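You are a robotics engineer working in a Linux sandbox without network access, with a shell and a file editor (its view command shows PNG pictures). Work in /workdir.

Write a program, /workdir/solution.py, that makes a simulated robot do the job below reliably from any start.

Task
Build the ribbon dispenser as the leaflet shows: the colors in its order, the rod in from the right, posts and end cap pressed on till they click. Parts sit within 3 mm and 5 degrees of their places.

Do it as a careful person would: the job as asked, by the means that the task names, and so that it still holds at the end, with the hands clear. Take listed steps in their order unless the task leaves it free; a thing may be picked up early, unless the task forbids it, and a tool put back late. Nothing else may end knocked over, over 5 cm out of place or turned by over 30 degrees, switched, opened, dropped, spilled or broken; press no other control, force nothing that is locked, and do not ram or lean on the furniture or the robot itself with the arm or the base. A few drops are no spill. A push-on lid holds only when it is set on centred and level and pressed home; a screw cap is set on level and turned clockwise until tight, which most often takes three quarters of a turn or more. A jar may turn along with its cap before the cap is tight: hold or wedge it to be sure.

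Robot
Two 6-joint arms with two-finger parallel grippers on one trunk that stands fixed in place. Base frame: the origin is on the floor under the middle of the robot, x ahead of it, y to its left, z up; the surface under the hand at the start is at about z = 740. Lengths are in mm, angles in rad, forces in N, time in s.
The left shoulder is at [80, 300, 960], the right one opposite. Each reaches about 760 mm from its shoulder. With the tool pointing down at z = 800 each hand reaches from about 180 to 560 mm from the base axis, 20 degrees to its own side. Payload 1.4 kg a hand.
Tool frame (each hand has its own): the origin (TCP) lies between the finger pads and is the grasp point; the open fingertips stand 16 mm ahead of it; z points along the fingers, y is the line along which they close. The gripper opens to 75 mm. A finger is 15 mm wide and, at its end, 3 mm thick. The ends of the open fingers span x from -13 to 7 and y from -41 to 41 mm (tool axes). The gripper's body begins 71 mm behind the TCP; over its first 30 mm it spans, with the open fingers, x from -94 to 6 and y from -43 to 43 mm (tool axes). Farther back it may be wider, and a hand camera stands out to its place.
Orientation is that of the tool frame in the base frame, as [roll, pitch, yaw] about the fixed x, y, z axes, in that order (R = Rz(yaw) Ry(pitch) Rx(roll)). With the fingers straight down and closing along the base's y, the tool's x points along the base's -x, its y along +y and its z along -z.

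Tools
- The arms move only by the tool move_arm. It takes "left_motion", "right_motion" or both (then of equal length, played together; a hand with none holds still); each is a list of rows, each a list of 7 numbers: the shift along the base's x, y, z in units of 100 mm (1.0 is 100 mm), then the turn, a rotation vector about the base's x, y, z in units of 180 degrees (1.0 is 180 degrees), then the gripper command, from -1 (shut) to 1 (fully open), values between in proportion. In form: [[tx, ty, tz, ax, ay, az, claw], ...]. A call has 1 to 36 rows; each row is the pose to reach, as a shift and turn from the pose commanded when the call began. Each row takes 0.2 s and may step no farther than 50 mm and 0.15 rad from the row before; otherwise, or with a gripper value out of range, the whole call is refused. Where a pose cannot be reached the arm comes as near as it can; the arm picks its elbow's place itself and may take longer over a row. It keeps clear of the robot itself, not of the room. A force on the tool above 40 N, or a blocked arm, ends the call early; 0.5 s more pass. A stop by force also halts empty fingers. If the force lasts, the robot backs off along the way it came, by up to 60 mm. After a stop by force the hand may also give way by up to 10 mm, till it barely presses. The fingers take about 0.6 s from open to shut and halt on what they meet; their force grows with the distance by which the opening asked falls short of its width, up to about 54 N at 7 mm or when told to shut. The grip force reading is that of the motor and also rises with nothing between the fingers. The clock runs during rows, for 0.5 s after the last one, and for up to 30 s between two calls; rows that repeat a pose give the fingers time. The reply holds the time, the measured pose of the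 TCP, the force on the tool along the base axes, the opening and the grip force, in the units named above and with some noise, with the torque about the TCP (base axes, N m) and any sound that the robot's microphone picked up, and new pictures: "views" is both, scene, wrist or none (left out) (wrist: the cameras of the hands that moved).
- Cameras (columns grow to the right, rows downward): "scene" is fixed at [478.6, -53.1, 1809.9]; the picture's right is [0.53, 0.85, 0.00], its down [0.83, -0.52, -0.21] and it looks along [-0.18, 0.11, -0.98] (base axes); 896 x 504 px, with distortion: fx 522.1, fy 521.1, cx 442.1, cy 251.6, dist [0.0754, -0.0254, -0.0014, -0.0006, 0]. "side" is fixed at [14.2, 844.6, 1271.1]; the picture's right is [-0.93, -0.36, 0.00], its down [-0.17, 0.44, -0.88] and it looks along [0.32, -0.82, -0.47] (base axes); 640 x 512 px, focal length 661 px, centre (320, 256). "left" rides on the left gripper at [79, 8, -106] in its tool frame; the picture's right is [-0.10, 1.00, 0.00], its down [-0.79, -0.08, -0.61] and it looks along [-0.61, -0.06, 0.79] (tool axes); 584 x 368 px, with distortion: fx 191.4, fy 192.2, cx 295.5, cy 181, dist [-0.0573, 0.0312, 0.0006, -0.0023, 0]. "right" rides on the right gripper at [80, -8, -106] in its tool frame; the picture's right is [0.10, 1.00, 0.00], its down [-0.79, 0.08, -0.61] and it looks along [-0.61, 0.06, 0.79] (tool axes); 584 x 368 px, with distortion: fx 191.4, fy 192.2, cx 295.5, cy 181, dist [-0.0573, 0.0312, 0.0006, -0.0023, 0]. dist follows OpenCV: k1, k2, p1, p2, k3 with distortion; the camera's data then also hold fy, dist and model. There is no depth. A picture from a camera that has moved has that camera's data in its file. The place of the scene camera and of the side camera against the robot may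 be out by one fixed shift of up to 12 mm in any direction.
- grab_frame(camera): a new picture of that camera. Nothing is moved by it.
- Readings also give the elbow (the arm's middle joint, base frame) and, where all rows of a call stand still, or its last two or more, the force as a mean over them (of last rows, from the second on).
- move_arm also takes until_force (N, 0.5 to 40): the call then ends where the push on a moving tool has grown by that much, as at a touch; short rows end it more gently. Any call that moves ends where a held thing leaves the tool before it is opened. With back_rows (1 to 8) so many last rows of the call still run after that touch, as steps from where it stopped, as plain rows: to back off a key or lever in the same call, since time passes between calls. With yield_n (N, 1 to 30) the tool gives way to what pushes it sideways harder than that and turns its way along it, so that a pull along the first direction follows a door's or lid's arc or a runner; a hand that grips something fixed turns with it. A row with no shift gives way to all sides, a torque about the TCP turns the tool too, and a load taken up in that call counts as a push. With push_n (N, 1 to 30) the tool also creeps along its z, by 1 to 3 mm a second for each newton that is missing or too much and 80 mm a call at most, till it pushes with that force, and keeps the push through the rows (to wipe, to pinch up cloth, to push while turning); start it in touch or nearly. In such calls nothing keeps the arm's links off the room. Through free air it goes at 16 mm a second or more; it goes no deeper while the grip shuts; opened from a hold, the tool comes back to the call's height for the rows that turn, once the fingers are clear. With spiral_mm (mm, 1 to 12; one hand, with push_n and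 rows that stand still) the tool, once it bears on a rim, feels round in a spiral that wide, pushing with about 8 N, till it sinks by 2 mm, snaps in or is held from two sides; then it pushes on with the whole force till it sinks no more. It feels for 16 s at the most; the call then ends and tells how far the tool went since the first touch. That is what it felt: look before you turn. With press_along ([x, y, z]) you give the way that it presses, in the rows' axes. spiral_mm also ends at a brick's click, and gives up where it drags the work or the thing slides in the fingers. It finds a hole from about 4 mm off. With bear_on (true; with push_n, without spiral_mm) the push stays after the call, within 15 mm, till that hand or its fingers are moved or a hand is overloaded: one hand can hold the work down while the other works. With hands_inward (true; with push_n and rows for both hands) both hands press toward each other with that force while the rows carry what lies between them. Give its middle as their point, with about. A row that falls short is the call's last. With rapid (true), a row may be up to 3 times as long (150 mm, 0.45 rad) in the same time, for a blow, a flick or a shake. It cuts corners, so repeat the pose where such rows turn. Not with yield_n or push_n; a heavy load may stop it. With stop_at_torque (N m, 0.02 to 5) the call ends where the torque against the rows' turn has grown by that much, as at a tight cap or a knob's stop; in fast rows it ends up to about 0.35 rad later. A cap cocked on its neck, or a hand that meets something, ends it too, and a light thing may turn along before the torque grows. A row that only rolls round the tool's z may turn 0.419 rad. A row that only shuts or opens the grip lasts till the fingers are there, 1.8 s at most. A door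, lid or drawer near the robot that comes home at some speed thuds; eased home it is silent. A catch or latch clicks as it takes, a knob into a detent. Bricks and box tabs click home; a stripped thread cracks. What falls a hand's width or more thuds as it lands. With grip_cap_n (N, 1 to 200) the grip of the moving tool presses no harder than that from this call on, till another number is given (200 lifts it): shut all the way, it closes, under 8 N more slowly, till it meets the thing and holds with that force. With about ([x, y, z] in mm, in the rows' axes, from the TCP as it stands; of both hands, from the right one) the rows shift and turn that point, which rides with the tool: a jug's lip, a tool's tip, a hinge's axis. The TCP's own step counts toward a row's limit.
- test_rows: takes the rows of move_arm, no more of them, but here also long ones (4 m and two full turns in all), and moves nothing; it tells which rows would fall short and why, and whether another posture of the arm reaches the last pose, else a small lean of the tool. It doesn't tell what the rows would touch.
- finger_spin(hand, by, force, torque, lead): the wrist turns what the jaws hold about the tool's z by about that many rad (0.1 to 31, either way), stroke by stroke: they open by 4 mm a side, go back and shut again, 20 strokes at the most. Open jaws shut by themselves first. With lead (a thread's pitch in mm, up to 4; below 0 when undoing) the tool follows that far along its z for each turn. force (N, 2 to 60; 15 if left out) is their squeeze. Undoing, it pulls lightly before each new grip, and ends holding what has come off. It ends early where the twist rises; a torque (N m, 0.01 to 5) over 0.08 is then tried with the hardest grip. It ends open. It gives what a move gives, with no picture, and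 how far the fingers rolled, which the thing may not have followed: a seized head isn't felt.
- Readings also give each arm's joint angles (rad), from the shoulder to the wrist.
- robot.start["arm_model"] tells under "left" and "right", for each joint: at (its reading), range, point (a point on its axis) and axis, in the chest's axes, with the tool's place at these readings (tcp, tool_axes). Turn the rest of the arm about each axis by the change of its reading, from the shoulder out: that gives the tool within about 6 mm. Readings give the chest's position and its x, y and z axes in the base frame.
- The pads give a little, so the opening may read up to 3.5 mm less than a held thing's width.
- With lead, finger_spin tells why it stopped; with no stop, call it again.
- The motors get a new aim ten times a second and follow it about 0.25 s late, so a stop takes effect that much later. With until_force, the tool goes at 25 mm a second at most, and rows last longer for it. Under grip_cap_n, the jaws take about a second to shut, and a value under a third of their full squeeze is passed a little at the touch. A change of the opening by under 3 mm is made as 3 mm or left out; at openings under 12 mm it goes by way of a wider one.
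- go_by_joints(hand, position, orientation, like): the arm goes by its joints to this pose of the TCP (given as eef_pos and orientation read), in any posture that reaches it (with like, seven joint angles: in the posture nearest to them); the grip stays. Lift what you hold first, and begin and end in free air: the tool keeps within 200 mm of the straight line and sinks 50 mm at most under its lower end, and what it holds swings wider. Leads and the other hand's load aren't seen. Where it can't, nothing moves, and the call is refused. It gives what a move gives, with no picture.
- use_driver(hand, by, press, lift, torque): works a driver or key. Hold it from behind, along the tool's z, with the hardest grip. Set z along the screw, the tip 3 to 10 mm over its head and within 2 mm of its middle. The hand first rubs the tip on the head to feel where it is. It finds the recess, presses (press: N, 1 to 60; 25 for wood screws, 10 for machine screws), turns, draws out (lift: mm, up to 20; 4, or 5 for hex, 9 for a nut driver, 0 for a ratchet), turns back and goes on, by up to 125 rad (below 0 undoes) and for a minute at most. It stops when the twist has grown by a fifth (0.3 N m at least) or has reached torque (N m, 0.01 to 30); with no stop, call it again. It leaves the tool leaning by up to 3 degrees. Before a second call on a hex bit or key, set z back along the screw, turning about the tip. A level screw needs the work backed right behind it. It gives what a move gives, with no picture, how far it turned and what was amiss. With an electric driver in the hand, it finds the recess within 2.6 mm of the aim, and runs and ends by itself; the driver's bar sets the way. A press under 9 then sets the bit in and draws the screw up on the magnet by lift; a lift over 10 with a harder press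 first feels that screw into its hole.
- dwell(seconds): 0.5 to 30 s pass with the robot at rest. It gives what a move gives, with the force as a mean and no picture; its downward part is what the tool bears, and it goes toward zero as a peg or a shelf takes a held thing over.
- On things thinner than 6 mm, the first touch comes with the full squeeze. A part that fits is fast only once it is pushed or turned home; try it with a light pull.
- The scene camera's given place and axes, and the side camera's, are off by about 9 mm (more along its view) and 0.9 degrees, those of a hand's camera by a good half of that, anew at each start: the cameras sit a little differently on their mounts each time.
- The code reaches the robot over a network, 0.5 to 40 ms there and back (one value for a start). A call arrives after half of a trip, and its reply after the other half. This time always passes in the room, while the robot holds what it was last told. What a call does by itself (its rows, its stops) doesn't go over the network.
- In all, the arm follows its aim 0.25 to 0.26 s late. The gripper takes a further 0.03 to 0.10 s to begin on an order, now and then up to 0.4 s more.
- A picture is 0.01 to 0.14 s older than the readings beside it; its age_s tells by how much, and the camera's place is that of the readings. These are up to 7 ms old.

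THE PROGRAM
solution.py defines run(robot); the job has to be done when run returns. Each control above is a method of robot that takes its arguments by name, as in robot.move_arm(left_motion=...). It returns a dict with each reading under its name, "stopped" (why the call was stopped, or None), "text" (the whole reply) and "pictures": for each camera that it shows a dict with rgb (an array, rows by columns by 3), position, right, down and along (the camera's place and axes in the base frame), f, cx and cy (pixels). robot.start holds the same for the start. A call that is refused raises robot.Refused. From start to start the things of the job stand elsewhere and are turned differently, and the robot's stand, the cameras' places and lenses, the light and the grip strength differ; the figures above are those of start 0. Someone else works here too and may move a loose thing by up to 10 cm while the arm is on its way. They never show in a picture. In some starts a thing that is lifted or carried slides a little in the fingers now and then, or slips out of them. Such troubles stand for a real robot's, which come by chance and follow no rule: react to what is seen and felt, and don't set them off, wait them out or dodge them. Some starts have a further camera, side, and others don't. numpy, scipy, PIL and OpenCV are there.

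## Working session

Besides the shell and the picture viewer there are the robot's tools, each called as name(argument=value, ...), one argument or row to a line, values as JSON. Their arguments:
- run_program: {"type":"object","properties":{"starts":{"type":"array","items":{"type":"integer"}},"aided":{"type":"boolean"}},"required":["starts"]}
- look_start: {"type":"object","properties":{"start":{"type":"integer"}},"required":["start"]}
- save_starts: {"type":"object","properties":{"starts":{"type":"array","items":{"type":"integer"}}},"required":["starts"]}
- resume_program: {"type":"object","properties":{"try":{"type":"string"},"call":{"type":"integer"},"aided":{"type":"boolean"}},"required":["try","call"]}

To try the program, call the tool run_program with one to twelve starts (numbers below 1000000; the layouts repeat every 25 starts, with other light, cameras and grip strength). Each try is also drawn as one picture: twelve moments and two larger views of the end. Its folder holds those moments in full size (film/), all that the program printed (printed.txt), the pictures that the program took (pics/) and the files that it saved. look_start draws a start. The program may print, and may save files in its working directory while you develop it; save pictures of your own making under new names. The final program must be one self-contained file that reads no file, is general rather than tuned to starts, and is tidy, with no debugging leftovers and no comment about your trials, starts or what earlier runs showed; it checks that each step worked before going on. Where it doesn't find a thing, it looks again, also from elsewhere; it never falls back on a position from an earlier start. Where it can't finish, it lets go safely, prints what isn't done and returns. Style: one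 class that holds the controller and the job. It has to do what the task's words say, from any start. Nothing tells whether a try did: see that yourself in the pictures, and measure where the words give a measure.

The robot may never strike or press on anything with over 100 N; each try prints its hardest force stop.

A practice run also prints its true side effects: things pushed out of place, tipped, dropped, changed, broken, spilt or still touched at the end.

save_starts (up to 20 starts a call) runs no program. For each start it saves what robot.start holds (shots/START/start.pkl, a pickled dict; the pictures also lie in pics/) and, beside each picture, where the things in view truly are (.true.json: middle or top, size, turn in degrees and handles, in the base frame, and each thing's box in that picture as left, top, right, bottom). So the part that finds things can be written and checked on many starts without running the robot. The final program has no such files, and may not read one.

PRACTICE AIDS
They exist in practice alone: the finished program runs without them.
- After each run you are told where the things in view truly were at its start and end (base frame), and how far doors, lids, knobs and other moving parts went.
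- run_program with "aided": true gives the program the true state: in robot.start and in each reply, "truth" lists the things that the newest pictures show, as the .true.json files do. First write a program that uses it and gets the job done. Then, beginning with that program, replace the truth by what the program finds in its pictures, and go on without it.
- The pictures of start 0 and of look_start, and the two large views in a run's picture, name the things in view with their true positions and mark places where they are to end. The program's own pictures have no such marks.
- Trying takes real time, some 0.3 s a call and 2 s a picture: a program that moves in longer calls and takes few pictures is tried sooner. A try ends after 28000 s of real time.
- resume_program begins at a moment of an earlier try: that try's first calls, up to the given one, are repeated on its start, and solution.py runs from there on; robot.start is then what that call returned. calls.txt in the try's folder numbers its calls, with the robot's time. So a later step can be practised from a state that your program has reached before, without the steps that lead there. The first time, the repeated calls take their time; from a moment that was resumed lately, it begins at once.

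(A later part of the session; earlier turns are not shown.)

```bash
cd /workdir && cat src/e_control.py
```

```text
# ---------------------------------------------------------------- the controller and the job

class Halt(Exception):
    """Something did not go as planned."""


class Builder:
    """Moves the arms, keeps track of the parts and builds the dispenser."""

    PICK_SPARE, FREE_SPARE = 16, 9

    def __init__(self, robot):
        self.robot, self.belief, self.random = robot, Belief(), np.random.default_rng(0)
        self.left, self.right = self.arms = Arm("left", 1), Arm("right", -1)
        for arm in self.arms:
            self.belief.add(arm, arm.spread)
        self.hands = [body for arm in self.arms for body in [arm] + arm.fingers]
        self.read(robot.start)
        self.cameras = {name: Body(name) for name in ("scene", "side") if name in robot.start["pictures"]}
        for name, camera in self.cameras.items():
            self.belief.put(camera, Picture(robot.start["pictures"][name]).pose)
            self.belief.loosen(camera, sigma((9, 9, 13), 0.7))
        for arm in self.arms:
            mount = inv(chain(arm.side, arm.q)[0]) @ Picture(robot.start["pictures"][arm.name]).pose
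            self.belief.put(arm.camera, arm.pose @ mount, arm)
            self.belief.forget(arm)
        self.trunk, self.leaflet = Body("trunk", trunk_shape()), Body("leaflet", leaflet_shape())
        self.leaflet.lost, self.order, self.edge, self.wall = True, None, None, -540.0
        self.base = base()
        self.spool_board, self.rod_board = Part("spool board", spool_board_shape()), Part("rod board", rod_board_shape())
        self.dividers, self.spools = [divider() for _ in RACK_X], {colour: spool(colour) for colour in RIBBONS}
        self.rod, self.cap, self.bar, self.posts = rod(), cap(), bar(), [post(), post()]
        self.parts = [self.base, self.spool_board, self.rod_board, self.bar, self.rod, *self.dividers, *self.spools.values(),
                      self.cap, *self.posts]
        for part in self.parts:
            self.belief.put(part, flat((400, 0, TABLE), 0))
        self.seats, self.shunned, self.credible, self.confused = [], [], 65.0, False

    # ------------------------------------------------------------ moving

    def other(self, arm):
        return self.left if arm is self.right else self.right

    def call(self, control, **arguments):
        try:
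            self.read(getattr(self.robot, control)(**arguments))
        except self.robot.Refused as refusal:
            self.reply = self.reply | {"stopped": f"{control} was refused: {refusal}"}

    def read(self, reply):
        self.reply = reply
        click = any(line.startswith("heard") and ("snap" in line or "click" in line) for line in reply.get("text", "").splitlines())
        for arm in self.arms:
            turn = Rotation.from_euler("xyz", reply[arm.name + "_orientation"]).as_matrix()
            self.belief.moved(arm, joints(arm.side, frame(reply[arm.name + "_eef_pos"], turn)))
            arm.set_width(reply[arm.name + "_grip_width"])
            if click and arm.seat:
                arm.seat.clicked = True

    def play(self, aims):
        """Command lists of joint angles, one list for each moving arm."""
        paths = {arm: [arm.command] + list(path) for arm, path in aims.items()}
        rows = {arm: [] for arm in aims}
        for k in range(len(next(iter(aims.values())))):
            moves = [gap(chain(arm.side, path[k])[0], chain(arm.side, path[k + 1])[0]) for arm, path in paths.items()]
            cuts = int(max(1, *(np.ceil(max(np.linalg.norm(d[:3]) / 42, np.linalg.norm(d[3:]) / 0.13)) for d in moves)))
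            for arm, path in paths.items():
                rows[arm] += list(np.linspace(path[k], path[k + 1], cuts + 1)[1:])
        for first in range(0, len(rows[arm]), 36):
            motions = {}
            for arm in aims:
                begin, motion = chain(arm.side, arm.command)[0], []
                for arm.command in rows[arm][first:first + 36]:
                    M = chain(arm.side, arm.command)[0]
                    turn = rotvec(M[:3, :3] @ begin[:3, :3].T)
                    motion.append(np.r_[(M - begin)[:3, 3] / 100, turn / np.pi, arm.opening / 37.5 - 1].tolist())
                motions[arm.name + "_motion"] = motion
            self.call("move_arm", views="none", **motions)
            if self.reply["stopped"] or "out of reach" in self.reply["text"]:
                for arm in aims:
                    arm.command, arm.astray = arm.q, True
                raise Halt(self.reply["stopped"] or "a pose was out of reach")
            if any(map(self.emptied, self.arms)):
                raise Halt("a part has slipped out of the fingers")

    def emptied(self, arm):
        return arm.held and arm.width < 0.6 * arm.grasp

    def lead(self, arm, path):
        """Commands that take the readings along a path of joint angles, against the joints' friction and the arm's load."""
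        last, aims = arm.q, []
        for arm.aim in path:
            arm.heading = np.clip(arm.heading + (arm.aim - last) / 0.002, -1, 1)
            aims.append(arm.aim + arm.droop + arm.friction * arm.heading + arm.yielding(arm.aim, arm.load))
            last = arm.aim
        return aims

    def follow(self, arm, path, free=True):
        """Go along a path of joint angles. In free air, learn from how far each joint rests behind its aim."""
        self.play({arm: self.lead(arm, path + path[-1:])})
        if free:
            behind = np.clip(path[-1] - arm.q, -0.015, 0.015)
            arm.droop += 0.25 * behind
            arm.friction = np.clip(arm.friction + 0.1 * behind * arm.heading, 0.001, 0.02)

    def line(self, arm, M, pace, begin=None):
        """The joint angles along the tool's straight way to frame M, `pace` mm apart."""
        begin = arm.pose if begin is None else begin
        shift, turn = M[:3, 3] - begin[:3, 3], rotvec(M[:3, :3] @ begin[:3, :3].T)
        count = int(max(1, np.ceil(np.linalg.norm(shift) / pace), np.ceil(np.linalg.norm(turn) / 0.1)))
        return [arm.readings_for(frame(begin[:3, 3] + t * shift, rot(t * turn) @ begin[:3, :3])) for t in np.arange(1, count + 1) / count]

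    def glide(self, arm, M, pace=12.0, free=True):
        self.follow(arm, self.line(arm, M, pace), free)

    def home_in(self, arm, M, within, lowest=-np.inf):
        """Correct a small miss of frame M until it is `within` bounds along the room's axes, and not lower than `lowest`."""
        for tries in range(4):
            miss = arm.place - M[:3, 3]
            if np.all(np.abs(miss) < within) and miss[2] > lowest:
                return True
            if tries == 3 or np.linalg.norm(miss) > 5:
                return False
            self.glide(arm, shifted(M, -0.3 * tries * miss), 4, False)

    def relax(self, *arms):
        """Stop pressing on whatever the hands touch."""
        for arm in arms:
            arm.aim, arm.heading, arm.load = arm.q, np.zeros(6), np.zeros(6)
        self.play({arm: np.linspace(arm.command, arm.q + arm.droop, 4)[1:] for arm in arms})

    def push(self, forces):
        """Let hands, each where it was last sent, push with the given forces."""
        aims = {}
        for arm, force in forces.items():
            change = arm.yielding(arm.aim, np.r_[force, 0, 0, 0] - arm.load)
            arm.load, aims[arm] = np.r_[force, 0, 0, 0], [arm.command + t * change for t in (0.25, 0.5, 0.75, 1, 1)]
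        self.play(aims)

    def jump(self, arm, q):
        """Go to joint angles by the robot's own way, after which the command is known exactly."""
        M = chain(arm.side, q)[0]
        turn = Rotation.from_matrix(M[:3, :3]).as_euler("xyz")
        self.call("go_by_joints", hand=arm.name, position=M[:3, 3].tolist(), orientation=turn.tolist())
        if self.reply["stopped"]:
            arm.command, arm.astray = arm.q, True
            raise Halt(self.reply["stopped"])
        arm.command, arm.astray = q, False

    def grip(self, arm, opening):
        arm.opening = float(np.clip(opening, 0, 75))
        self.play({arm: [arm.command] * 2})

    def ground(self, *without):
        """The ground that the hands keep clear of; a fallen part that is not yet located may be anywhere near its last place."""
        doubts = [Body("doubt", [box((-110, 110), (-110, 110), (0, 75), "unknown")], flat((*part.place[:2], TABLE), 0))
                  for part in self.parts if part.stray and not part.sure and part not in without]
        return Ground([body for body in self.things() if body not in without and body.parent not in self.arms] + doubts, self.wall, self.shunned)

    def headroom(self, arm, frames, ground):
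        """How far the hand and what it holds are above a safe height, at each of some tool frames."""
        points = hand_points(round(min(arm.width, arm.opening)), round(max(arm.width, arm.opening)))[0]
        if arm.held:
            points = np.r_[points, apply(arm.held.local, arm.held.points)]
        return ground.clearance(np.array(frames), points, np.zeros(len(points), bool), WIDE)

    def above(self, arm, M, ground):
        return shifted(M, EZ * max(0, -self.headroom(arm, [M], ground)[0]))

    def distance(self, arm, path, others=None):
        """The least distance between an arm along a path and the other arm, as it stands or along `others`."""
        other = self.other(arm)
        own = np.concatenate([arm.balls(q) for q in path])
        rest = np.concatenate([other.balls(q) for q in others or [other.q]])
        return np.min(np.linalg.norm(own[:, None, :3] - rest[:, :3], axis=2) - own[:, 3:] - rest[:, 3])

    def route(self, arm, M, ground):
        """The joint angles on the way up, across and down to a safe height over frame M."""
        hover = self.above(arm, M, ground)
        ends = [self.above(arm, arm.pose, ground), hover]
        for _ in range(12):
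            a, b = (arm.readings_for(end) for end in ends)
            lack = -self.headroom(arm, [arm.tool(q) for q in np.linspace(a, b, 2 + int(np.abs(b - a).max() / 0.06))], ground).min()
            if lack < 3:
                break
            level = min(end[2, 3] for end in ends) + lack
            ends = [shifted(end, EZ * max(0, level - end[2, 3])) for end in ends]
        steps = int(np.ceil(max(np.abs(b - a).max() / 0.12, np.abs(b - a)[:3].max() / 0.075)))
        return self.line(arm, ends[0], 25) + list(np.linspace(a, b, steps + 1)[1:]) + self.line(arm, hover, 20, ends[1])

    def travel(self, arm, M, opening=None):
        """Go to a safe height over frame M. The other arm makes way if it has to."""
        if opening is not None:
            self.rise(arm)
            arm.opening = float(min(opening, 75))
        path = self.route(arm, M, self.ground())
        if self.distance(arm, path + [arm.readings_for(M)]) < 30 and not self.other(arm).held:
            self.park(self.other(arm))
        self.follow(arm, path)

    def rise(self, arm):
        M = self.above(arm, arm.pose, self.ground())
        if M[2, 3] > arm.place[2] + 5:
            self.glide(arm, M, 9, False)

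    def parking(self, arm):
        swing, radius = (55 * DEG, 250) if arm is self.left else (-30 * DEG, 205)
        return frame(arm.shoulder[:3, 3] + rot(EZ * swing) @ (radius, 0, 10), hand_axes(swing))

    def park(self, arm):
        M = self.parking(arm)
        if np.linalg.norm(arm.place - M[:3, 3]) > 30:
            ground = self.ground()
            back = shifted(self.above(arm, arm.pose, ground), (0, 30 * arm.side, 40))
            path = self.line(arm, self.above(arm, arm.pose, ground), 25) + [arm.readings_for(back)]
            self.follow(arm, path + list(np.linspace(path[-1], arm.readings_for(M), 8)[1:]))

    # ------------------------------------------------------------ looking

    def things(self):
        return [body for body in [self.trunk, self.leaflet] + self.parts if not any(link.lost for link in body.line())]

    def scene(self, picture, *also):
        """All that is known to be in the room of a picture; `also` counts as known, with what rides on it."""
        things = self.things()
        things += [part for part in self.parts if part not in things and (part in also or part.parent in also and not part.lost)]
        return things + picture.hands

    def shoot(self, camera):
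        picture = Picture(self.robot.grab_frame(camera=camera.name)["pictures"][camera.name], camera, self.hands)
        arm = camera.parent
        if arm and arm.views < 6 and not arm.held:
            arm.views += 1
            self.belief.see(picture, arm.fingers, self.scene(picture))
        return picture

    def merit(self, picture, part, share, count):
        """How much of a picture speaks for a part where it is believed to be, given the share of its edges that was found."""
        return count * (2 * share - 1) + colour_gain(picture, part, [body for body in self.scene(picture) if body is not part])

    def suppose(self, pictures, part, M, ground):
        """Try a guess at a part's frame against some pictures, and give its merit. With only one, the part has to lie on the ground."""
        group = [part] + [body for body in self.parts if body.parent is part and not body.lost]

        def fit(M, shift, turn, pictures, limit):
            self.belief.put(part, M)
            self.belief.loosen(part, part.play(shift, turn))
            return [self.belief.see(picture, group, self.scene(picture, part), limit=limit if picture is pictures[0] else 5 * limit)
                    for picture in pictures]

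        spread = ((6, 6, 0.1), (0.03, 0.03, 4), pictures[:1], 8.0) if part.level else ((4, 4, 2), (3, 3, 12), pictures[:1], 4.5)
        if fit(M, *spread)[0][0] < 0.5:
            return 0.0
        if part.level:
            fits = fit(flat((*part.place[:2], TABLE), yaw_of(part.pose)), (40, 40, 0.1), (0.03, 0.03, 5), pictures, 4.5)
        elif len(pictures) == 1:
            fits = fit(ground.landing(part, unit(part.place - pictures[0].camera.place)), (15, 15, 0.5), (1.5, 1.5, 8), pictures, 4.5)
        else:
            fit(part.pose, 12, 12, pictures, 6.0)
            fits = fit(part.pose, 2, 3, pictures, 4.5)
        perched = part.lost and not part.stray and apply(part.pose, part.points)[:, 2].min() > TABLE + 2 * BOARD_TOP
        if perched or max(share for share, _ in fits) < 0.55:
            return 0.0
        return sum(self.merit(picture, part, *found) for picture, found in zip(pictures, fits))

    def find(self, pictures, part, beat=4.0, within=np.inf):
        """Search pictures for a part, `within` so many mm of where it was, with more than a given merit. Gives whether it was found."""
        taken = part.refuted + [body.place for body in self.things() if body.name == part.name and body is not part]
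        was, ground, before, best = part.pose, self.ground(part), self.belief.copy(), None
        for k, picture in enumerate(pictures):
            frames = guesses(picture, part, [body for body in self.scene(picture) if part not in body.line()])
            for M in [was][:len(pictures) - 1] + [M for M in frames if np.linalg.norm((M - was)[:2, 3]) < within][:40]:
< truncated lines 275-494 >
...und(part).clearance(M[None], *hand_points(width, min(width + spare, 75)), TIGHT)[0] + 0.3, 2)
        for _ in range(3):
            near = shifted(M, 8 * EZ)
            self.follow(arm, self.line(arm, hover, 12) + self.line(arm, near, 12, hover) + self.line(arm, M, 4, near), False)
            if self.home_in(arm, M, (2.5, 2.5, 1.6), -max(lowest, 0.3)):
                return M
            hover = shifted(M, 14 * EZ)
        self.rise(arm)
        part.sure = self.seated(part)
        raise Halt(f"the hand does not get to the {part.name}")

    def take(self, arm, part, hold, width, spare=PICK_SPARE):
        """Close a hand on a part, and check the width between the fingers."""
        M = self.reach(arm, part, hold, width, spare)
        opening = arm.opening
        self.grip(arm, 0)
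        if not width - 4.5 < arm.width < width + 2.5:
            self.let_go(arm, opening - arm.width)
            part.sure, part.stray = False, not part.level and part.parent is not self.base
            raise Halt(f"the fingers did not close on the {part.name}")
        off = gap(arm.pose, M) * (1, 0, 1, 0, 1, 0)
        self.belief.put(part, arm.pose @ nudge(off) @ inv(hold), arm)
        self.belief.loosen(part, part.play((1, 0.3, 1), (0.5, 1.5, 0.5), arm.pose))
        arm.held, arm.grasp, arm.mishaps = part, arm.width, 0
        self.shunned.pop()

    def settle(self, part, seat):
        """Expect a part in its seat."""
        self.belief.put(part, part.nearest(self.base.pose @ seat.local, part.pose), self.base)
        self.belief.loosen(part, part.play(*seat.rattle, self.base.pose @ seat.local))

    def let_go(self, arm, spare, pose=None, seat=None):
        """Open the fingers by `spare` and rise from the part, which is left at about `pose`, or in a seat."""
        part, opening, arm.held, arm.seat = arm.held, arm.width + spare, None, None
        if part:
            part.stray = False
        if seat and seat.drop:
            self.grip(arm, arm.width + 3.5)
        if seat:
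            self.settle(part, seat)
        elif part:
            self.belief.put(part, part.pose if pose is None else pose)
            self.belief.loosen(part, part.play((3, 3, 0.05), (0.01, 0.01, 2)) if part is self.base else part.play((3, 3, 0.3), (1, 1, 5)))
        self.grip(arm, opening)
        if arm.load.any():
            self.relax(arm)
        self.rise(arm)

    def carry(self, arm, planned, goal):
        """The tool's frame that puts the held part at `goal`, as near to the frame `planned` as the part's symmetry allows."""
        part = arm.held
        return part.nearest(goal, planned @ part.local) @ inv(part.local)

    def set_down(self, arm, M, rest, topples=False):
        """Leave the held part in the frame `rest`, with the tool at about M. There it stays, unless it `topples`."""
        part = arm.held
        self.travel(arm, M)
        self.look(arm, part)
        floor = apply(rest, part.points)[:, 2].min()
        M = shifted(M, EZ * (floor - apply(M @ part.local, part.points)[:, 2].min()))
        near = shifted(M, 4 * EZ)
        self.follow(arm, self.line(arm, near, 10) + self.line(arm, shifted(M, -1.5 * EZ), 2, near), False)
        lying = part.nearest(rest, part.pose)
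        self.let_go(arm, self.PICK_SPARE, frame(np.r_[part.place[:2], lying[2, 3]], lying[:3, :3]))
        part.sure, part.stray = False, topples
        if not topples:
            self.look(arm, part)

    def put_aside(self, arm, topple=False):
        """Leave the held part in an open place: in one of its stances or, if need be, at a slant from which it topples into one."""
        part = arm.held
        self.rise(arm)
        rests = self.rests(part, part.stances)
        if topple := topple or np.isinf(self.delivery(arm, rests[:, None], self.PICK_SPARE)[0]):
            slants = [frame(R=TOOL_DOWN) @ turned(EX, side) @ turned(EY, lean) @ part.local for side in (-25, 25) for lean in (-30, 0, 30)]
            rests = self.rests(part, [part.grounded(frame(R=M[:3, :3])) for M in slants], 60)
        cost, k, M = self.delivery(arm, rests[:, None], self.PICK_SPARE)
        if np.isinf(cost):
            raise Halt(f"there is no room to put the {part.name} down")
        self.set_down(arm, M, rests[k], topple)

    def delivery(self, arm, courses, spare, push=None):
        """Of some courses of frames for the held part, the one that the hand follows best: its cost, its number and the tool's last frame."""
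        if not len(courses):
            return np.inf, None, None
        part, ground, width = arm.held, self.ground(), round(arm.width)
        tools = np.array(courses)[:, :, None] @ part.turns @ inv(part.local)
        cost = ground.costs(arm, tools.reshape(-1, 4, 4), width, min(width + spare, 75), push).reshape(tools.shape[:3]).mean(1)
        k, turn = np.unravel_index(cost.argmin(), cost.shape)
        return cost.min(), k, tools[k, -1, turn]

    def rests(self, part, stances, room=0):
        """Some frames in which a part can be left for a while, with so much `room`, away from the base and from the rod's way in."""
        ground = self.ground(part)
        spots = np.c_[self.random.triangular(0, 80, 360, 900) + self.edge, self.random.normal((part.place + self.base.place)[1] / 2, 180, 900)]
        spots = spots[np.abs(spots[:, 1]) < 600]
        frames = np.array([flat((*spot, 0), self.random.uniform(0, 2 * np.pi)) @ stance for spot in spots for stance in stances])
        points = apply_all(frames, part.points)
        x, y = np.abs(apply(inv(self.base.pose), points)[..., :2] - (0, SLOT_Y)).transpose(2, 0, 1)
        free = (points[..., 0] > self.edge) & (np.abs(points[..., 1] - self.wall - BENCH_HALF) < BENCH_HALF - 100)
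        free &= ((y > 45) | self.seated(self.cap)) & ((x > BASE_HALF[0] + 25) | (y > BASE_HALF[1] + SLOT_Y + 20))
        return ground.rests(part, frames[free.all(1) & (ground.space(frames[:, :2, 3]) >= room) & (frames[:, 0, 3] >= self.edge + room)])[:160]

    def course(self, seat):
        """The frames that a part passes with the hand on it, from before its first gate to where it is let go."""
        return [self.base.pose @ seat.before(left) for left in ([seat.drop] if seat.way[2] else np.linspace(seat.gates[0] + 25, 0, 3))]

    def thrust(self, seat):
        """The direction in which a part is pressed into its seat, if it is."""
        return self.base.pose[:3, :3] @ seat.way if seat.clicks else None

    def plan(self, part, seat):
        """The next move that brings a part to its seat, by as few and as easy regrips as can be.

        Gives the hand, its frame in the part's, the width held, the tool's frame at the end, and where the part rests then, if it does.
        If the part can be taken but no way leads on from there, the tool's frame is None.
        """
        ground, course = self.ground(part), self.course(seat)

        def table(poses, spare, push=None):
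            return (np.array(column) for column in zip(*(ground.holds(arm, part, poses, spare, push) for arm in self.arms)))

        engaged = self.engaged(part, seat)
        (wide, wide_turn), (take, take_turn) = table([part.pose], self.PICK_SPARE), table([part.pose], self.FREE_SPARE)
        take_turn = np.where(wide < take + 2, wide_turn, take_turn)
        take = np.minimum(wide, take + 2) + part.demerits + self.random.uniform(0, 0.1, take.shape)
        fit, fit_turn = table(course[-1:] if engaged else course, self.FREE_SPARE, self.thrust(seat))
        fit[[arm.name not in seat.arms for arm in self.arms]] = np.inf
        a, j = np.unravel_index(np.argmin(take + fit), take.shape)
        best, end, rest = (take + fit)[a, j], course[-1] @ part.turns[fit_turn[a, j]] @ part.grips[j], None
        rests = self.rests(part, part.stances) if best > 6.5 and not engaged else ()
        if len(rests):
            cost, turn = (np.array(column) for column in zip(*(table([pose], self.PICK_SPARE) for pose in rests)))
            askew = cost[:, :, None] + part.askew
            detour = sum(np.linalg.norm(rests[:, :3, 3] - end[:3, 3], axis=1) for end in (part.pose, course[-1])) / 400
            leave = askew.min(3) + (np.where(np.abs(rests[:, 2, 2]) > 0.9, 2.3, 3.8) + detour)[:, None, None]
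            again = cost + part.demerits
            onward = (again + fit).min((1, 2))
            hops = np.array([(row + leave).min((1, 2)) for row in again])
            for _ in range(2):
                onward = np.minimum(onward, (hops + onward).min(1))
            total = take + leave + onward[:, None, None]
            if total.min() < best:
                k, a, j = np.unravel_index(total.argmin(), total.shape)
                i = askew[k, a, j].argmin()
                best, end, rest = total.min(), rests[k] @ part.turns[turn[k, a, i]] @ part.grips[i], rests[k]
        if np.isinf(best):
            (a, j), end = np.unravel_index(take.argmin(), take.shape), None
        if np.isinf(take[a, j]):
            raise Halt(f"no hand can take the {part.name}")
        return self.arms[a], part.turns[take_turn[a, j]] @ part.grips[j], part.widths[j], end, rest

    def prepare(self, part, seat):
        """Put a part where a hand can take it in a grip that suits its seat. Gives the plan for that last move."""
        for _ in range(6):
            self.locate(part)
            arm, hold, width, end, rest = self.plan(part, seat)
            if rest is None and end is not None:
                return arm, hold, width, end
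            self.take(arm, part, hold, width)
            self.rise(arm)
            if end is None:
                self.put_aside(arm, part.axis is None)
            else:
                self.set_down(arm, end, rest)
        raise Halt(f"the {part.name} would not lie as it was put down")

    def watch(self, arm, seat, path):
        """Post the other hand where its camera sees the held part from the side, at the mouth of a seat, while `arm` goes along a path.

        Gives that hand, or None.
        """
        other, part = self.other(arm), arm.held
        if other.held:
            return None
        ahead = (part.points @ part.pose[:3, :3].T) @ self.base.pose[:3, :3] @ seat.way
        points = apply(part.pose, part.points[ahead > max(ahead.max() - 60, 0.3 * ahead.max())])
        M = self.vantage(other, points, (140, 330), part, arm.pose[:3, ::2].T, path)[1]
        if M is not None:
            self.travel(other, M, 75)
            return other

    def offset(self, part, seat):
        """How far a part's leading end is from home along the seat's way, and how far off that line (base axes)."""
        home = self.base.pose @ seat.before(0)
        tip = seat.way * np.max(part.points @ seat.way)
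        off = apply(inv(home), apply(part.pose @ inv(part.nearest(home, part.pose)) @ home, tip)) - tip
        return -off @ seat.way, off - seat.way * (off @ seat.way)

    def engaged(self, part, seat):
        """Whether a part is on its way into a seat, past the first gate."""
        left, aside = self.offset(part, seat)
        return -5 < left < seat.gates[0] - 3 and np.linalg.norm(aside) < 6 and self.misfit(part, seat)[1] < 12

    def misfit(self, part, seat):
        """How far a part is from a seat, in mm and degrees."""
        off = gap(part.nearest(self.base.pose @ seat.local, part.pose), part.pose)
        return np.linalg.norm(off[:3]), np.linalg.norm(off[3:]) / DEG

    def insert(self, arm, seat, planned):
        """Lead the held part through the gates of its seat, trying again a little to the side wherever it bears on a rim.

        If there is a doubt about how it is held, the other hand's camera watches it at the first gate.
        """
        part, arm.seat, eyes = arm.held, seat, [arm]
        doubtful, watched, hold = part is self.rod or part.stray, False, part.local

        def aim(left, aside=0):
            return self.carry(arm, planned, self.base.pose @ seat.before(left, aside))

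        def look():
            self.belief.loosen(self.base, self.base.play((0.5, 0.5, 0), (0, 0, 0.2)))
            self.belief.loosen(part, part.play((1, 0.1, 1), (0.3, 1, 0.3), arm.pose))
            for eye in eyes:
                self.look(eye, self.base, part)
            slid = gap(hold, part.nearest(part.local, hold))
            if np.linalg.norm(slid[:3]) > 15 or np.linalg.norm(slid[3:]) > 8 * DEG:
                part.stray = True
                raise Halt(f"the {part.name} has slid in the fingers")

        for gate in [gate for gate in seat.gates if gate < self.offset(part, seat)[0] + 3]:
            first, drift, halt = gate == seat.gates[0], np.zeros(3), gate + seat.halt
            for attempt in range(12):
                aside = rot(seat.way * attempt * 2.4) @ np.roll(seat.way, 1) * seat.search * np.sqrt(max(attempt - 2, 0))
                if first and doubtful and not watched:
                    self.glide(arm, aim(halt + 12), 8, False)
                    watcher = self.watch(arm, seat, [arm.readings_for(aim(left)) for left in (halt + 15, gate - 10)])
                    eyes, watched = [arm] + [watcher] * bool(watcher), True
                    look()
                    halt = gate + seat.halt
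                if attempt or first:
                    self.glide(arm, aim(halt, aside), 5, not attempt and not watched)
                    if first and attempt in (0, 1, 2, 4, 8):
                        look()
                    for _ in range(2):
                        if np.linalg.norm(self.offset(part, seat)[1] - aside) > 1.2:
                            self.glide(arm, aim(halt - 1, aside), 4, False)
                before, past = aim(halt - 2, aside - drift), aim(max(gate - seat.probe - attempt / 2, seat.drop), aside - drift)
                self.follow(arm, self.line(arm, before, 8) + self.line(arm, past, 2.5, before), False)
                left, off = self.offset(part, seat)
                bearing = -self.base.pose[:3, :3] @ seat.way @ self.reply[arm.name + "_contact_force"]
                if seat.clicked or left < gate - seat.probe + (2.5 if bearing > 1.5 else 4.5):
                    break
                if left > gate + 10 and (watched or not first):
                    raise Halt(f"the {part.name} is caught on its way in")
                drift, halt = np.clip(drift + 0.5 * (off - aside), -3, 3), max(gate, left) + seat.halt
                doubtful |= attempt > 0 or left > gate + 3
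            else:
                raise Halt(f"the {part.name} does not find its way in")
            if len(eyes) > 1:
                self.park(eyes.pop())
        self.glide(arm, aim(seat.drop or -1.5), 5, False)
        if seat.drop:
            self.home_in(arm, aim(seat.drop), (1.5, 0.8, 3))
        elif not seat.clicks and self.offset(part, seat)[0] > (2 + 0.025 * np.abs(part.points).max() if seat.way[2] else 7):
            part.stray = True
            raise Halt(f"the {part.name} jams short of its seat")
```

```bash
cd /workdir && sed -n 270,498p src/e_control.py
```

```text
        taken = part.refuted + [body.place for body in self.things() if body.name == part.name and body is not part]
        was, ground, before, best = part.pose, self.ground(part), self.belief.copy(), None
        for k, picture in enumerate(pictures):
            frames = guesses(picture, part, [body for body in self.scene(picture) if part not in body.line()])
            for M in [was][:len(pictures) - 1] + [M for M in frames if np.linalg.norm((M - was)[:2, 3]) < within][:40]:
                merit = self.suppose(pictures[k:] + pictures[:k], part, M, ground)
                if merit > beat and all(np.linalg.norm(part.place - place) > 12 for place in taken):
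                    beat, best, seen = merit, self.belief.copy(), inv(picture.camera.pose) @ part.pose
                self.belief.restore(before)
        if best:
            if not part.level or part.lost or not self.belief.fuse(part, picture.camera, seen):
                self.confused |= part.sure and part in (self.spool_board, self.rod_board)
                self.belief.restore(best)
            part.lost, part.sure = False, len(pictures) > 1 or not part.stray and np.linalg.norm(part.place - picture.camera.place) < 370
        return best is not None

    def check(self, picture, part):
        """Whether a picture bears out where a part is. One that fails is unsure, and lost if it fails again.

        Gloss can hide edges from one side, so a part is trusted once it was borne out from elsewhere, or found to sit in its seat.
        """
        scene = self.scene(picture)
        if part.parent in self.arms:
            if part is not self.rod or picture.camera.parent is not part.parent:
                for size in (1, 3):
                    slack = part.play((4, 0.3 / size, 4), (0.5 / size, 8, 0.5 / size), part.parent.pose) * size
                    if self.belief.confirm(picture, part, scene, slack, 0.7)[0] >= 0.5:
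                        break
            return True
        share, count = self.belief.confirm(picture, part, scene, self.slack(part))
        if part.sure and (share >= 0.42 or count < 3 * FEW_EDGES) or self.seated(part):
            return True
        if part.sure and not part.level:
            part.sure, part.doubted = np.linalg.norm(part.place - part.doubted) < 3, part.place
            return part.sure
        merit = self.merit(picture, part, share, count)
        fits = share >= 0.5 and (merit > 0 or part.parent is self.base)
        part.stray |= not fits and not part.level
        if self.find([picture], part, (1.12 if part.level else 1.3) * max(merit, 0) + 4, 30 if fits and not part.level else np.inf):
            return part.sure
        part.lost = not fits and count > 3 * FEW_EDGES and not part.sure
        part.sure = fits or part.sure and share >= 0.25
        return part.sure

    def seated(self, part):
        return any(part is seat.part for seat in self.seats)

    def study(self, picture, focus=()):
        """Fit everything to a picture, what shows largest first, and check the parts in `focus`. Gives those of them that fail."""
        missed = []
        for part in sorted(self.parts, key=lambda part: (not part.level, not part.sure, -picture.extent(part))):
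            if part in focus and not part.lost:
                missed += [] if self.check(picture, part) else [part]
            elif part in self.things() and all(link.sure for link in part.line() if link in self.parts) and not (part is self.rod and part.parent in self.arms):
                scene = self.scene(picture)
                share, count = self.belief.see(picture, [part], scene, 0.65)
                if part.level and share < 0.3 and count > 60 and self.belief.confirm(picture, part, scene, self.slack(part))[0] < 0.5:
                    self.find([picture], part, 20)
        self.confused |= any(arm.oddness() > self.credible for arm in self.arms)
        return missed

    def slack(self, part):
        return part.play((7, 7, 0.05), (0.01, 0.01, 3)) if part.level else part.play((5, 5, 2), (4, 4, 8))

    def look(self, arm, *focus):
        for part in self.study(self.shoot(arm.camera), focus):
            raise Halt(f"the {part.name} is not where it was")

    def vantage(self, arm, points, far, subject=None, shun=(), partner=None):
        """The cost and the frame of the best place from which a hand's camera sees some points on a subject, so `far` away.

        It would rather not look along the directions in `shun`, and keeps clear of the other arm on its path `partner`.
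        """
        target, other, ground = np.mean(points, 0), self.other(arm), self.ground()
        *turns, slant, aside = self.random.uniform((-180, -50, -20, 8, -35), (180, 0, 20, 36, 35), (4000, 5)).T * DEG
        distance, frames = self.random.uniform(*far, len(slant)), np.tile(np.eye(4), (len(slant), 1, 1))
        frames[:, :3, :3] = Rotation.from_euler("ZYX", np.transpose(turns)).as_matrix() @ TOOL_DOWN
        sight = (frames[:, :3, :3] @ unit(np.c_[-np.tan(slant), np.tan(aside), np.ones_like(slant)])[..., None])[..., 0]
        frames[:, :3, 3] = target - frames[:, :3, :3] @ arm.camera.local[:3, 3] - distance[:, None] * sight
        cost = ground.costs(arm, frames, 75, 75, steep=0.2) + np.abs(joints(arm.side, frames) - arm.q).max(1) / 2
        cost += distance / 120 + 2 * aside ** 2 + 4 * (slant - 0.4) ** 2 + sum(3 * (sight @ way) ** 2 for way in shun)
        good = np.flatnonzero(np.isfinite(cost))
        good = good[ground.clearance(frames[good], *hand_points(75, 75), WIDE) > 0]
        scene = [body for body in self.things() + self.hands if subject not in body.line()]
        best, here, looks, apart = (np.inf, None), (arm.local, arm.width), 0, min(30, self.distance(arm, [arm.q]) - 5)
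        for k in good[np.argsort(cost[good])][:400]:
            if cost[k] >= best[0] or looks > 60:
                break
            if partner and self.distance(arm, [arm.readings_for(frames[k])], partner) < 30:
                continue
            if other.held and self.distance(arm, self.route(arm, frames[k], ground)) < apart:
                continue
            arm.local, looks = frames[k], looks + 1
            arm.set_width(75)
            sights, seen = points - arm.camera.place, apply(inv(arm.camera.pose), points)
            outside = np.any(np.abs(seen[:, :2]) > seen[:, 2:] * HAND_FIELD, 1)
            hidden = np.mean(outside | (cast(scene, arm.camera.place, unit(sights))[0] < np.linalg.norm(sights, axis=1) - 8))
            best = min(best, (cost[k] + 5 * hidden, frames[k]), key=lambda option: option[0])
            arm.local = here[0]
            arm.set_width(here[1])
        return best

    def view(self, point, arms=None, far=(170, 260), subject=None, shun=(EX / 2, EY / 2), size=12):
        """Take the camera of a free hand to where it sees all within `size` of a point well. Gives a picture from there, or None."""
        points = point + grid((-size, 0, size), (-size, 0, size), [6])
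        options = [(*self.vantage(arm, points, far, subject, shun), arm) for arm in arms or self.arms if not arm.held]
        _, M, arm = min(options, key=lambda option: option[0], default=(0, None, None))
        if M is not None:
            self.travel(arm, M, 75)
            return self.shoot(arm.camera)

    def pictures(self, near=None):
        """Pictures from one place after another, for as long as something is being searched."""
        spots = [None] + [np.array([x, y, TABLE]) for x in (400, 580) for y in (0, 300, -250)] + [None]
        for spot in spots if near is None else [near] + spots:
            if spot is None:
                for arm in self.arms:
                    self.park(arm)
                for camera in self.cameras.values():
                    picture = self.shoot(camera)
                    self.study(picture)
                    yield picture
            elif picture := self.view(spot, far=(280, 350), shun=(EX, EY), size=120):
                self.study(picture)
                yield picture

    def pinpoint(self, part):
        """Look at a part that may lie anyhow from three sides, and fit it to all of the pictures."""
        pictures, sights = [], []
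        for _ in range(3):
            if picture := self.view(part.place, subject=part, shun=sights):
                self.study(picture)
                pictures.append(picture.freeze())
                sights.append(unit(part.place - picture.camera.place))
        part.lost = not self.find(pictures, part, 12, 90)
        part.refuted += [part.place] * part.lost
        self.belief.loosen(part, part.play(1, 0.5))

    def locate(self, part):
        """Make sure of where a part is, searching for it if it is lost."""
        search, part.refuted = self.pictures(np.r_[part.place[:2], TABLE + 10]), []
        for _ in range(6):
            if part.lost and not any(self.find([picture], part) for picture in search):
                break
            if part.stray and not part.sure:
                self.pinpoint(part)
            elif not part.sure and (picture := self.view(part.place, subject=part)):
                self.study(picture, [part])
            if part.sure or self.seated(part):
                return
        raise Halt(f"the {part.name} is nowhere to be seen")

    def stock(self, board, parts, places):
        """Expect parts at their places on a board."""
        for part, place in zip(parts, places):
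            self.belief.put(part, board.pose @ frame(place), board)
            self.belief.loosen(part, part.play(0.5, 0.4))
            part.lost, part.sure = False, True

    def survey(self):
        """Find the boards, the base and the leaflet, and read the colours."""
        self.stock(self.spool_board, self.dividers, [(x, RACK_Y, BOARD_TOP + DIVIDER_HALF[2]) for x in RACK_X])
        self.stock(self.rod_board, (self.rod, self.bar, self.cap), (ROD_REST, BAR_REST, CAP_REST))
        drawn = np.array([[on_sheet(u + du, v + dv) for u, v in bay for du, dv in grid((-3, 0, 3), (-5, 0, 5))] for bay in SHEET_SPOOLS])
        nested = np.array([grid((x - 6, x, x + 6), (NEST_Y - 8, NEST_Y, NEST_Y + 8), [NEST_Z + 20]) for x in NEST_X])
        nests = None
        for picture in self.pictures():
            if not self.order:
                M, match = find_leaflet(picture)
                if match > 0.55:
                    self.belief.put(self.leaflet, M, None if picture.camera.parent else picture.camera)
                    self.leaflet.lost = False
                    self.order = ribbon_order(picture, self.scene(picture), apply(M, drawn))
            for part in self.parts[2::-1]:
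                if part.lost:
                    self.find([picture], part)
            if not self.spool_board.lost and not nests:
                nests = ribbon_order(picture, self.scene(picture), apply(self.spool_board.pose, nested))
                self.stock(self.spool_board, [self.spools[colour] for colour in nests or ()], [(x, NEST_Y, NEST_Z) for x in NEST_X])
            if self.order and not any(part.lost for part in self.parts[:3]):
                break
        else:
            raise Halt("the leaflet, the base and the two boards were not all found")
        for part in self.parts:
            if part.lost:
                self.find([picture], part)
        self.calibrate()

    def calibrate(self):
        """Let each hand's camera see a board and the base. Where the cameras have come to disagree, what they told is forgotten first."""
        if self.confused:
            self.credible, self.confused = 1.3 * self.credible, False
            for arm in self.arms:
                self.belief.forget(arm)
            for part in self.parts:
                if part.parent is None:
                    self.belief.loosen(part, 1.5 * self.slack(part))
                    part.sure = False
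        for arm, part in ((self.right, self.rod_board), (self.right, self.base), (self.left, self.spool_board), (self.left, self.base)):
            if picture := self.view(part.place + 20 * EZ, [arm], (260, 325), part, (1.5 * EX, 1.5 * EY), 100):
                self.study(picture, [part])
        self.edge = min(apply(board.pose, board.points)[:, 0].min() for board in self.parts[1:3])
        self.wall = (self.spool_board.place + self.rod_board.place)[1] / 2 - BENCH_HALF

    # ------------------------------------------------------------ handling

    def reach(self, arm, part, hold, width, spare):
        """Bring the open fingers round a part; `hold` is the tool's frame in the part's. Gives the frame aimed at."""
        planned, ground = part.pose, self.ground(part)
        while spare > self.FREE_SPARE and ground.clearance((planned @ hold)[None], *hand_points(width, min(width + spare, 75)), TIGHT)[0] <= 0:
            spare -= 1
        self.shunned.append(planned @ hold)
        self.travel(arm, planned @ hold, width + spare)
        for _ in range(3):
            expected = inv(arm.pose) @ part.pose
            self.look(arm, part)
            moved = gap(planned, part.nearest(part.pose, planned))
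            if np.linalg.norm(moved[:3]) > 15 or np.linalg.norm(moved[3:]) > 0.2:
                raise Halt(f"the {part.name} lies otherwise than was thought")
            M = part.nearest(part.pose, planned) @ hold
            hover = shifted(M, EZ * (arm.place[2] - M[2, 3]))
            if np.linalg.norm(gap(expected, inv(arm.pose) @ part.pose)[:3]) < 5:
                break
            self.glide(arm, hover)
        lowest = min(self.ground(part).clearance(M[None], *hand_points(width, min(width + spare, 75)), TIGHT)[0] + 0.3, 2)
        for _ in range(3):
            near = shifted(M, 8 * EZ)
            self.follow(arm, self.line(arm, hover, 12) + self.line(arm, near, 12, hover) + self.line(arm, M, 4, near), False)
            if self.home_in(arm, M, (2.5, 2.5, 1.6), -max(lowest, 0.3)):
```

```bash
cd /workdir && cat src/f_job.py
```

```text
    def press(self, arm, seat):
        """Press the held part home with growing force until it clicks; the other hand holds against it if it holds the rod."""
        way, other = self.thrust(seat), self.other(arm)

        def push(force):
            self.push({arm: way * force} | ({other: -way * (force + 1.5)} if other.held else {}))

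        for force in range(4, 33, 4):
            push(force)
            if seat.clicked:
                break
        push(0)
        seat.presses += 1

    # ------------------------------------------------------------ the job

    def site(self):
        """Where the base is to stand: facing the robot, near both arms, with room to be turned."""
        spots = grid(np.arange(self.edge + 65, 620, 4), np.arange(-160, 240, 4))
        cramp = np.maximum(np.hypot(*BASE_HALF) + 14 - self.ground(self.base).space(spots), 0)
        return flat((*spots[np.argmin(np.linalg.norm(spots - (390, 10), axis=1) + 12 * cramp)], TABLE), -np.pi / 2)

    def place_base(self):
        """Slide the base to its site, then turn it there, with new grips as the arms' reach asks for them."""
        for _ in range(6):
            self.locate(self.base)
            site, now = self.site(), self.base.pose
            shift, turn = site[:3, 3] - now[:3, 3], wrap(yaw_of(site) - yaw_of(now))
            if np.linalg.norm(shift) < 25 and abs(turn) < 7 * DEG:
                return
            slide = [shifted(now, t * shift) for t in spaced(0, 1, 20 / np.linalg.norm(shift))[1:]] if np.linalg.norm(shift) > 10 else []
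            swing = [(slide or [now])[-1] @ turned(EZ, angle) for angle in spaced(0, turn / DEG, 12)[1:]]
            ground, options = self.ground(self.base), []
            for arm in self.arms:
                costs = np.array([ground.costs(arm, pose @ self.base.grips, 35, 39) for pose in [now] + slide + swing])
                for hold, cost in zip(self.base.grips, costs.T):
                    steps = int(np.cumprod(np.isfinite(cost)).sum())
                    if steps > 1:
                        options.append((cost[:steps].mean() + cost[0] - steps, steps - 1, arm, hold))
            if not options:
                raise Halt("no hand can move the base")
            _, steps, arm, hold = min(options, key=lambda option: option[0])
            self.take(arm, self.base, hold, 35, 4)
            for poses in (slide[:steps], swing[:max(steps - len(slide), 0)]):
                self.drag(arm, [pose @ hold for pose in poses])
            self.leave_base(arm)
            self.look(arm, self.base)
        raise Halt("the base could not be brought to face the robot")

    def drag(self, arm, frames):
        """Move a hand that holds the base through the frames, with the pull that the base's friction is felt to take."""
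        last = arm.pose
        for M in frames + frames[-1:]:
            self.play({arm: self.lead(arm, self.line(arm, M, 10, last))})
            arm.load = -np.r_[self.reply[arm.name + "_contact_force"], self.reply[arm.name + "_torque"]] * (1, 1, 0, 0, 0, 1)
            last = M
            if np.linalg.norm(arm.load[:3]) > 22:
                raise Halt("the base sticks")
        if frames:
            self.relax(arm)

    def leave_base(self, arm):
        self.let_go(arm, 4, flat((*self.base.place[:2], TABLE), yaw_of(self.base.pose)))

    def lay_out(self):
        """The seats of the parts, in the leaflet's order."""
        self.seats = (
            [Seat("divider", self.dividers, (x, SLOT_Y, SLOT_FLOOR + DIVIDER_HALF[2]), (0.3, 0.5), -EZ, [BASE_TOP - SLOT_FLOOR]) for x in SLOT_X]
            + [Seat(colour + " spool", [self.spools[colour]], (x, SLOT_Y, REST_Z), ((2, 0.4, 0.3), 1), -EZ, [47], drop=9.5)
               for colour, x in zip(self.order, BAY_X)]
            + [Seat("rod", [self.rod], (-1, SLOT_Y, REST_Z), ((3, 0.4, 0.2), 0.15), -EX, list(SLOT_X[::-1] + ROD_HALF + 1), 1.5, arms=["right"]),
               Seat("end cap", [self.cap], (-102, SLOT_Y, REST_Z), ((1.5, 0.5, 0.4), 0.5), EX, [14], 0.7, clicks=True, arms=["left"])]
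            + [Seat("post", self.posts, (x, PEG_Y, BASE_TOP + POST_HALF), ((0.2, 0.2, 0.8), 0.5), -EZ, [PEG_TOP - BASE_TOP], clicks=True)
               for x in PEG_X]
            + [Seat("bar", [self.bar], (0, PEG_Y, BASE_TOP + POST_HALF + POST_SHOULDER + BAR_HALF[2]), (0.5, 0.5), -EZ, [10])])

    def seat_of(self, part):
        return next(seat for seat in self.seats if part in seat.parts)

    def hold_rod(self):
        """Hold the rod by its head, lightly pushed home."""
        arm, seat = self.right, self.seat_of(self.rod)
        way = self.base.pose[:3, :3] @ seat.way
        cost, turn = self.ground(self.rod).holds(arm, self.rod, [self.rod.pose], self.FREE_SPARE + 4, way)
        j = np.argmin(cost + 99 * self.rod.demerits)
        if np.isinf(cost[j]):
            raise Halt("the rod's head is out of reach")
        self.take(arm, self.rod, self.rod.turns[turn[j]] @ self.rod.grips[j], 2 * HEAD_R, self.FREE_SPARE + 4)
        arm.seat = seat
        self.push({arm: 3 * way})

    def leave_rod(self):
        """Let go of the rod with its head against the last divider."""
        arm = self.right
        for force in (4, 1.5):
            self.push({arm: force * self.base.pose[:3, :3] @ arm.seat.way})
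        self.let_go(arm, self.FREE_SPARE, seat=arm.seat)

    def fit(self, seat):
        """Bring a part to its seat, put it in, and see that it sits."""
        for part in self.parts:
            if part is self.base or part.stray:
                self.locate(part)
        arm = next((arm for arm in self.arms if arm.held in seat.parts and arm.name in seat.arms), None)
        if arm:
            part, engaged = arm.held, False
            cost, _, planned = self.delivery(arm, [self.course(seat)], self.FREE_SPARE, self.thrust(seat))
            if np.isinf(cost):
                self.put_aside(arm)
                raise Halt(f"the {part.name} was held awkwardly")
        else:
            spare = [part for part in seat.parts if not self.seated(part)]
            part = min(spare, key=lambda part: (part.lost, np.linalg.norm(part.place - apply(self.base.pose, seat.local[:3, 3]))))
            arm, hold, width, planned = self.prepare(part, seat)
            engaged = self.engaged(part, seat)
            self.take(arm, part, hold, width, self.FREE_SPARE if engaged else self.PICK_SPARE)
        if not engaged:
            seat.clicked, on_base = False, inv(self.base.pose) @ planned
            self.rise(arm)
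            self.travel(arm, self.carry(arm, planned, self.course(seat)[0]))
            self.look(arm, self.base, part)
            if np.linalg.norm((self.base.pose @ on_base - planned)[:3, 3]) > 20:
                raise Halt("the base has been moved")
            if not seat.way[2]:
                self.glide(arm, self.carry(arm, planned, self.course(seat)[0]), 10)
        if part is self.cap:
            self.hold_rod()
        self.insert(arm, seat, planned)
        if seat.clicks:
            self.press(arm, seat)
        self.let_go(arm, self.FREE_SPARE, seat=seat)
        if part is self.cap:
            self.leave_rod()
        if not seat.clicked and part is not self.rod:
            self.study(self.shoot(arm.camera), [self.base, part])
            self.locate(part)
            shift, turn = self.misfit(part, seat)
            if shift > 2.5 + np.max(seat.rattle[0]) or turn > 6 or seat.clicks and (seat.presses < 3 or shift > 2):
                raise Halt(f"the {part.name} does not sit right")
        seat.part = part

    def inspect(self):
        """Look at the dispenser from both sides."""
        self.locate(self.base)
        for seat in self.seats:
            self.belief.loosen(seat.part, seat.part.play(*seat.rattle, self.base.pose @ seat.local))
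        for arm in self.arms:
            if picture := self.view(apply(self.base.pose, (-50 * arm.side, SLOT_Y, 82)), [arm]):
                self.study(picture, [self.base] + [seat.part for seat in self.seats])

    def play_taken(self, seat):
        """How far a part sits to the right of its seat's middle."""
        return apply(inv(self.base.pose), seat.part.place)[0] - seat.local[0, 3]

    def centre(self, seat):
        """Ease a spool to the middle of its bay: the fingertips feel for the dividers' tops, then close just short of holding it."""
        part, width, across, options = seat.part, 2 * SPOOL_HALF, self.base.pose[:3, 0], []
        ground, halfway = self.ground(*self.spools.values()), shifted(part.pose, -across * self.play_taken(seat) / 2)
        for arm in self.arms:
            cost, turn = ground.holds(arm, part, [halfway], self.FREE_SPARE)
            cost[part.widths != width] = np.inf
            j = cost.argmin()
            options.append((cost[j], arm, inv(part.pose) @ halfway @ part.turns[turn[j]] @ part.grips[j]))
        cost, arm, hold = min(options, key=lambda option: option[0])
        if np.isinf(cost):
            raise Halt(f"the {part.name} is out of reach")
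        M = self.reach(arm, part, hold, width, self.FREE_SPARE)
        self.glide(arm, shifted(M, -5.5 * EZ), 2, False)
        aside = across @ (M[:3, 3] - apply(self.base.pose, seat.local[:3, 3])) + 0.2 * self.play_taken(seat)
        M = shifted(M, EZ * (arm.place[2] + 1.8 - M[2, 3]) - aside * across)
        self.glide(arm, M, 1, False)
        self.home_in(arm, M, (2.5, 0.7, 1.0))
        self.grip(arm, width + 1)
        self.settle(part, seat)
        self.let_go(arm, self.FREE_SPARE)

    def push_rod_home(self):
        self.hold_rod()
        self.leave_rod()

    def recover(self, patience):
        """After a mishap: get the hands into free air. They put down what they hold once it has seen more mishaps than `patience`."""
        if any(arm.held for arm in self.arms):
            self.call("dwell", seconds=0.5)
        for arm in filter(self.emptied, self.arms):
            part, seat, arm.held, arm.seat = arm.held, arm.seat, None, None
            if seat and seat.holds():
                self.settle(part, seat)
            else:
                self.belief.put(part, part.pose)
                part.lost, part.sure, part.stray = True, False, not part.level
        for arm in self.arms:
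            part, seat = arm.held, arm.seat
            if seat or arm.load.any():
                self.relax(arm)
            if part is self.base:
                self.leave_base(arm)
            elif seat and seat.holds():
                self.let_go(arm, self.FREE_SPARE, seat=seat)
            elif seat:
                out = max(seat.gates[0] + 15 - self.offset(part, seat)[0], 5) * self.base.pose[:3, :3] @ -seat.way
                self.glide(arm, shifted(arm.pose, out), 8, False)
                arm.seat = None
            if arm.astray:
                self.glide(arm, shifted(self.above(arm, arm.pose, self.ground()), 15 * EZ), 10, False)
                self.jump(arm, arm.q)
        for arm in self.arms:
            arm.mishaps += 1
            if arm.held and (arm.mishaps > patience or self.confused):
                arm.mishaps = 0
                self.put_aside(arm)
        if self.confused and self.seats:
            self.calibrate()

    def attempt(self, step, *arguments, tries=8):
        """Do a step, trying again after each mishap."""
        for _ in range(tries):
            try:
                self.recover(2 if step == self.fit else 0)
                return step(*arguments)
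            except Halt as mishap:
                trouble = mishap
        raise trouble

    def build(self):
        for arm in self.arms:
            self.attempt(self.jump, arm, arm.readings_for(self.parking(arm)))
        self.attempt(self.survey)
        self.lay_out()
        self.assemble()

    def assemble(self):
        if not any(seat.part for seat in self.seats):
            self.attempt(self.place_base)
        for seat in self.seats:
            if not seat.part:
                if self.rod in seat.parts:
                    for post, peg in zip(self.posts, self.seats[-3:-1]):
                        self.attempt(self.prepare, post, peg)
                self.attempt(self.fit, seat)
        self.tidy()

    def tidy(self):
        """The spools and the rod have play along the rod: bring each near the middle of its place."""
        for _ in range(3):
            self.attempt(self.inspect)
            loose = [seat for seat in self.seats if seat.drop and abs(self.play_taken(seat)) > 1.75]
            for seat in loose:
                with contextlib.suppress(Halt):
                    self.attempt(self.centre, seat, tries=2)
            if not loose:
                break
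        if self.play_taken(self.seat_of(self.cap)) > 1.7:
            with contextlib.suppress(Halt):
                self.attempt(self.push_rod_home, tries=2)

    def withdraw(self):
        """Leave the hands empty and clear of everything. A part that cannot be put aside is let go just above what is under it."""
        for arm in self.arms:
            for _ in range(2):
                try:
                    self.attempt(self.park, arm, tries=3)
                    break
                except Halt:
                    with contextlib.suppress(Halt):
                        self.glide(arm, shifted(arm.pose, -EZ * (self.headroom(arm, [arm.pose], self.ground())[0] + 14)), 5, False)
                        self.let_go(arm, self.PICK_SPARE)

    def run(self):
        """Do the job, and tell what is not done."""
        try:
            self.build()
        except Halt as trouble:
            print(f"Stopped, because {trouble}.")
        self.withdraw()
        undone = [seat.name for seat in self.seats if not seat.part or np.any(np.greater(self.misfit(seat.part, seat), (4, 12)))]
        print("Not done: " + (", ".join(undone) or "anything") if undone or not self.seats else "The dispenser is built.")
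```

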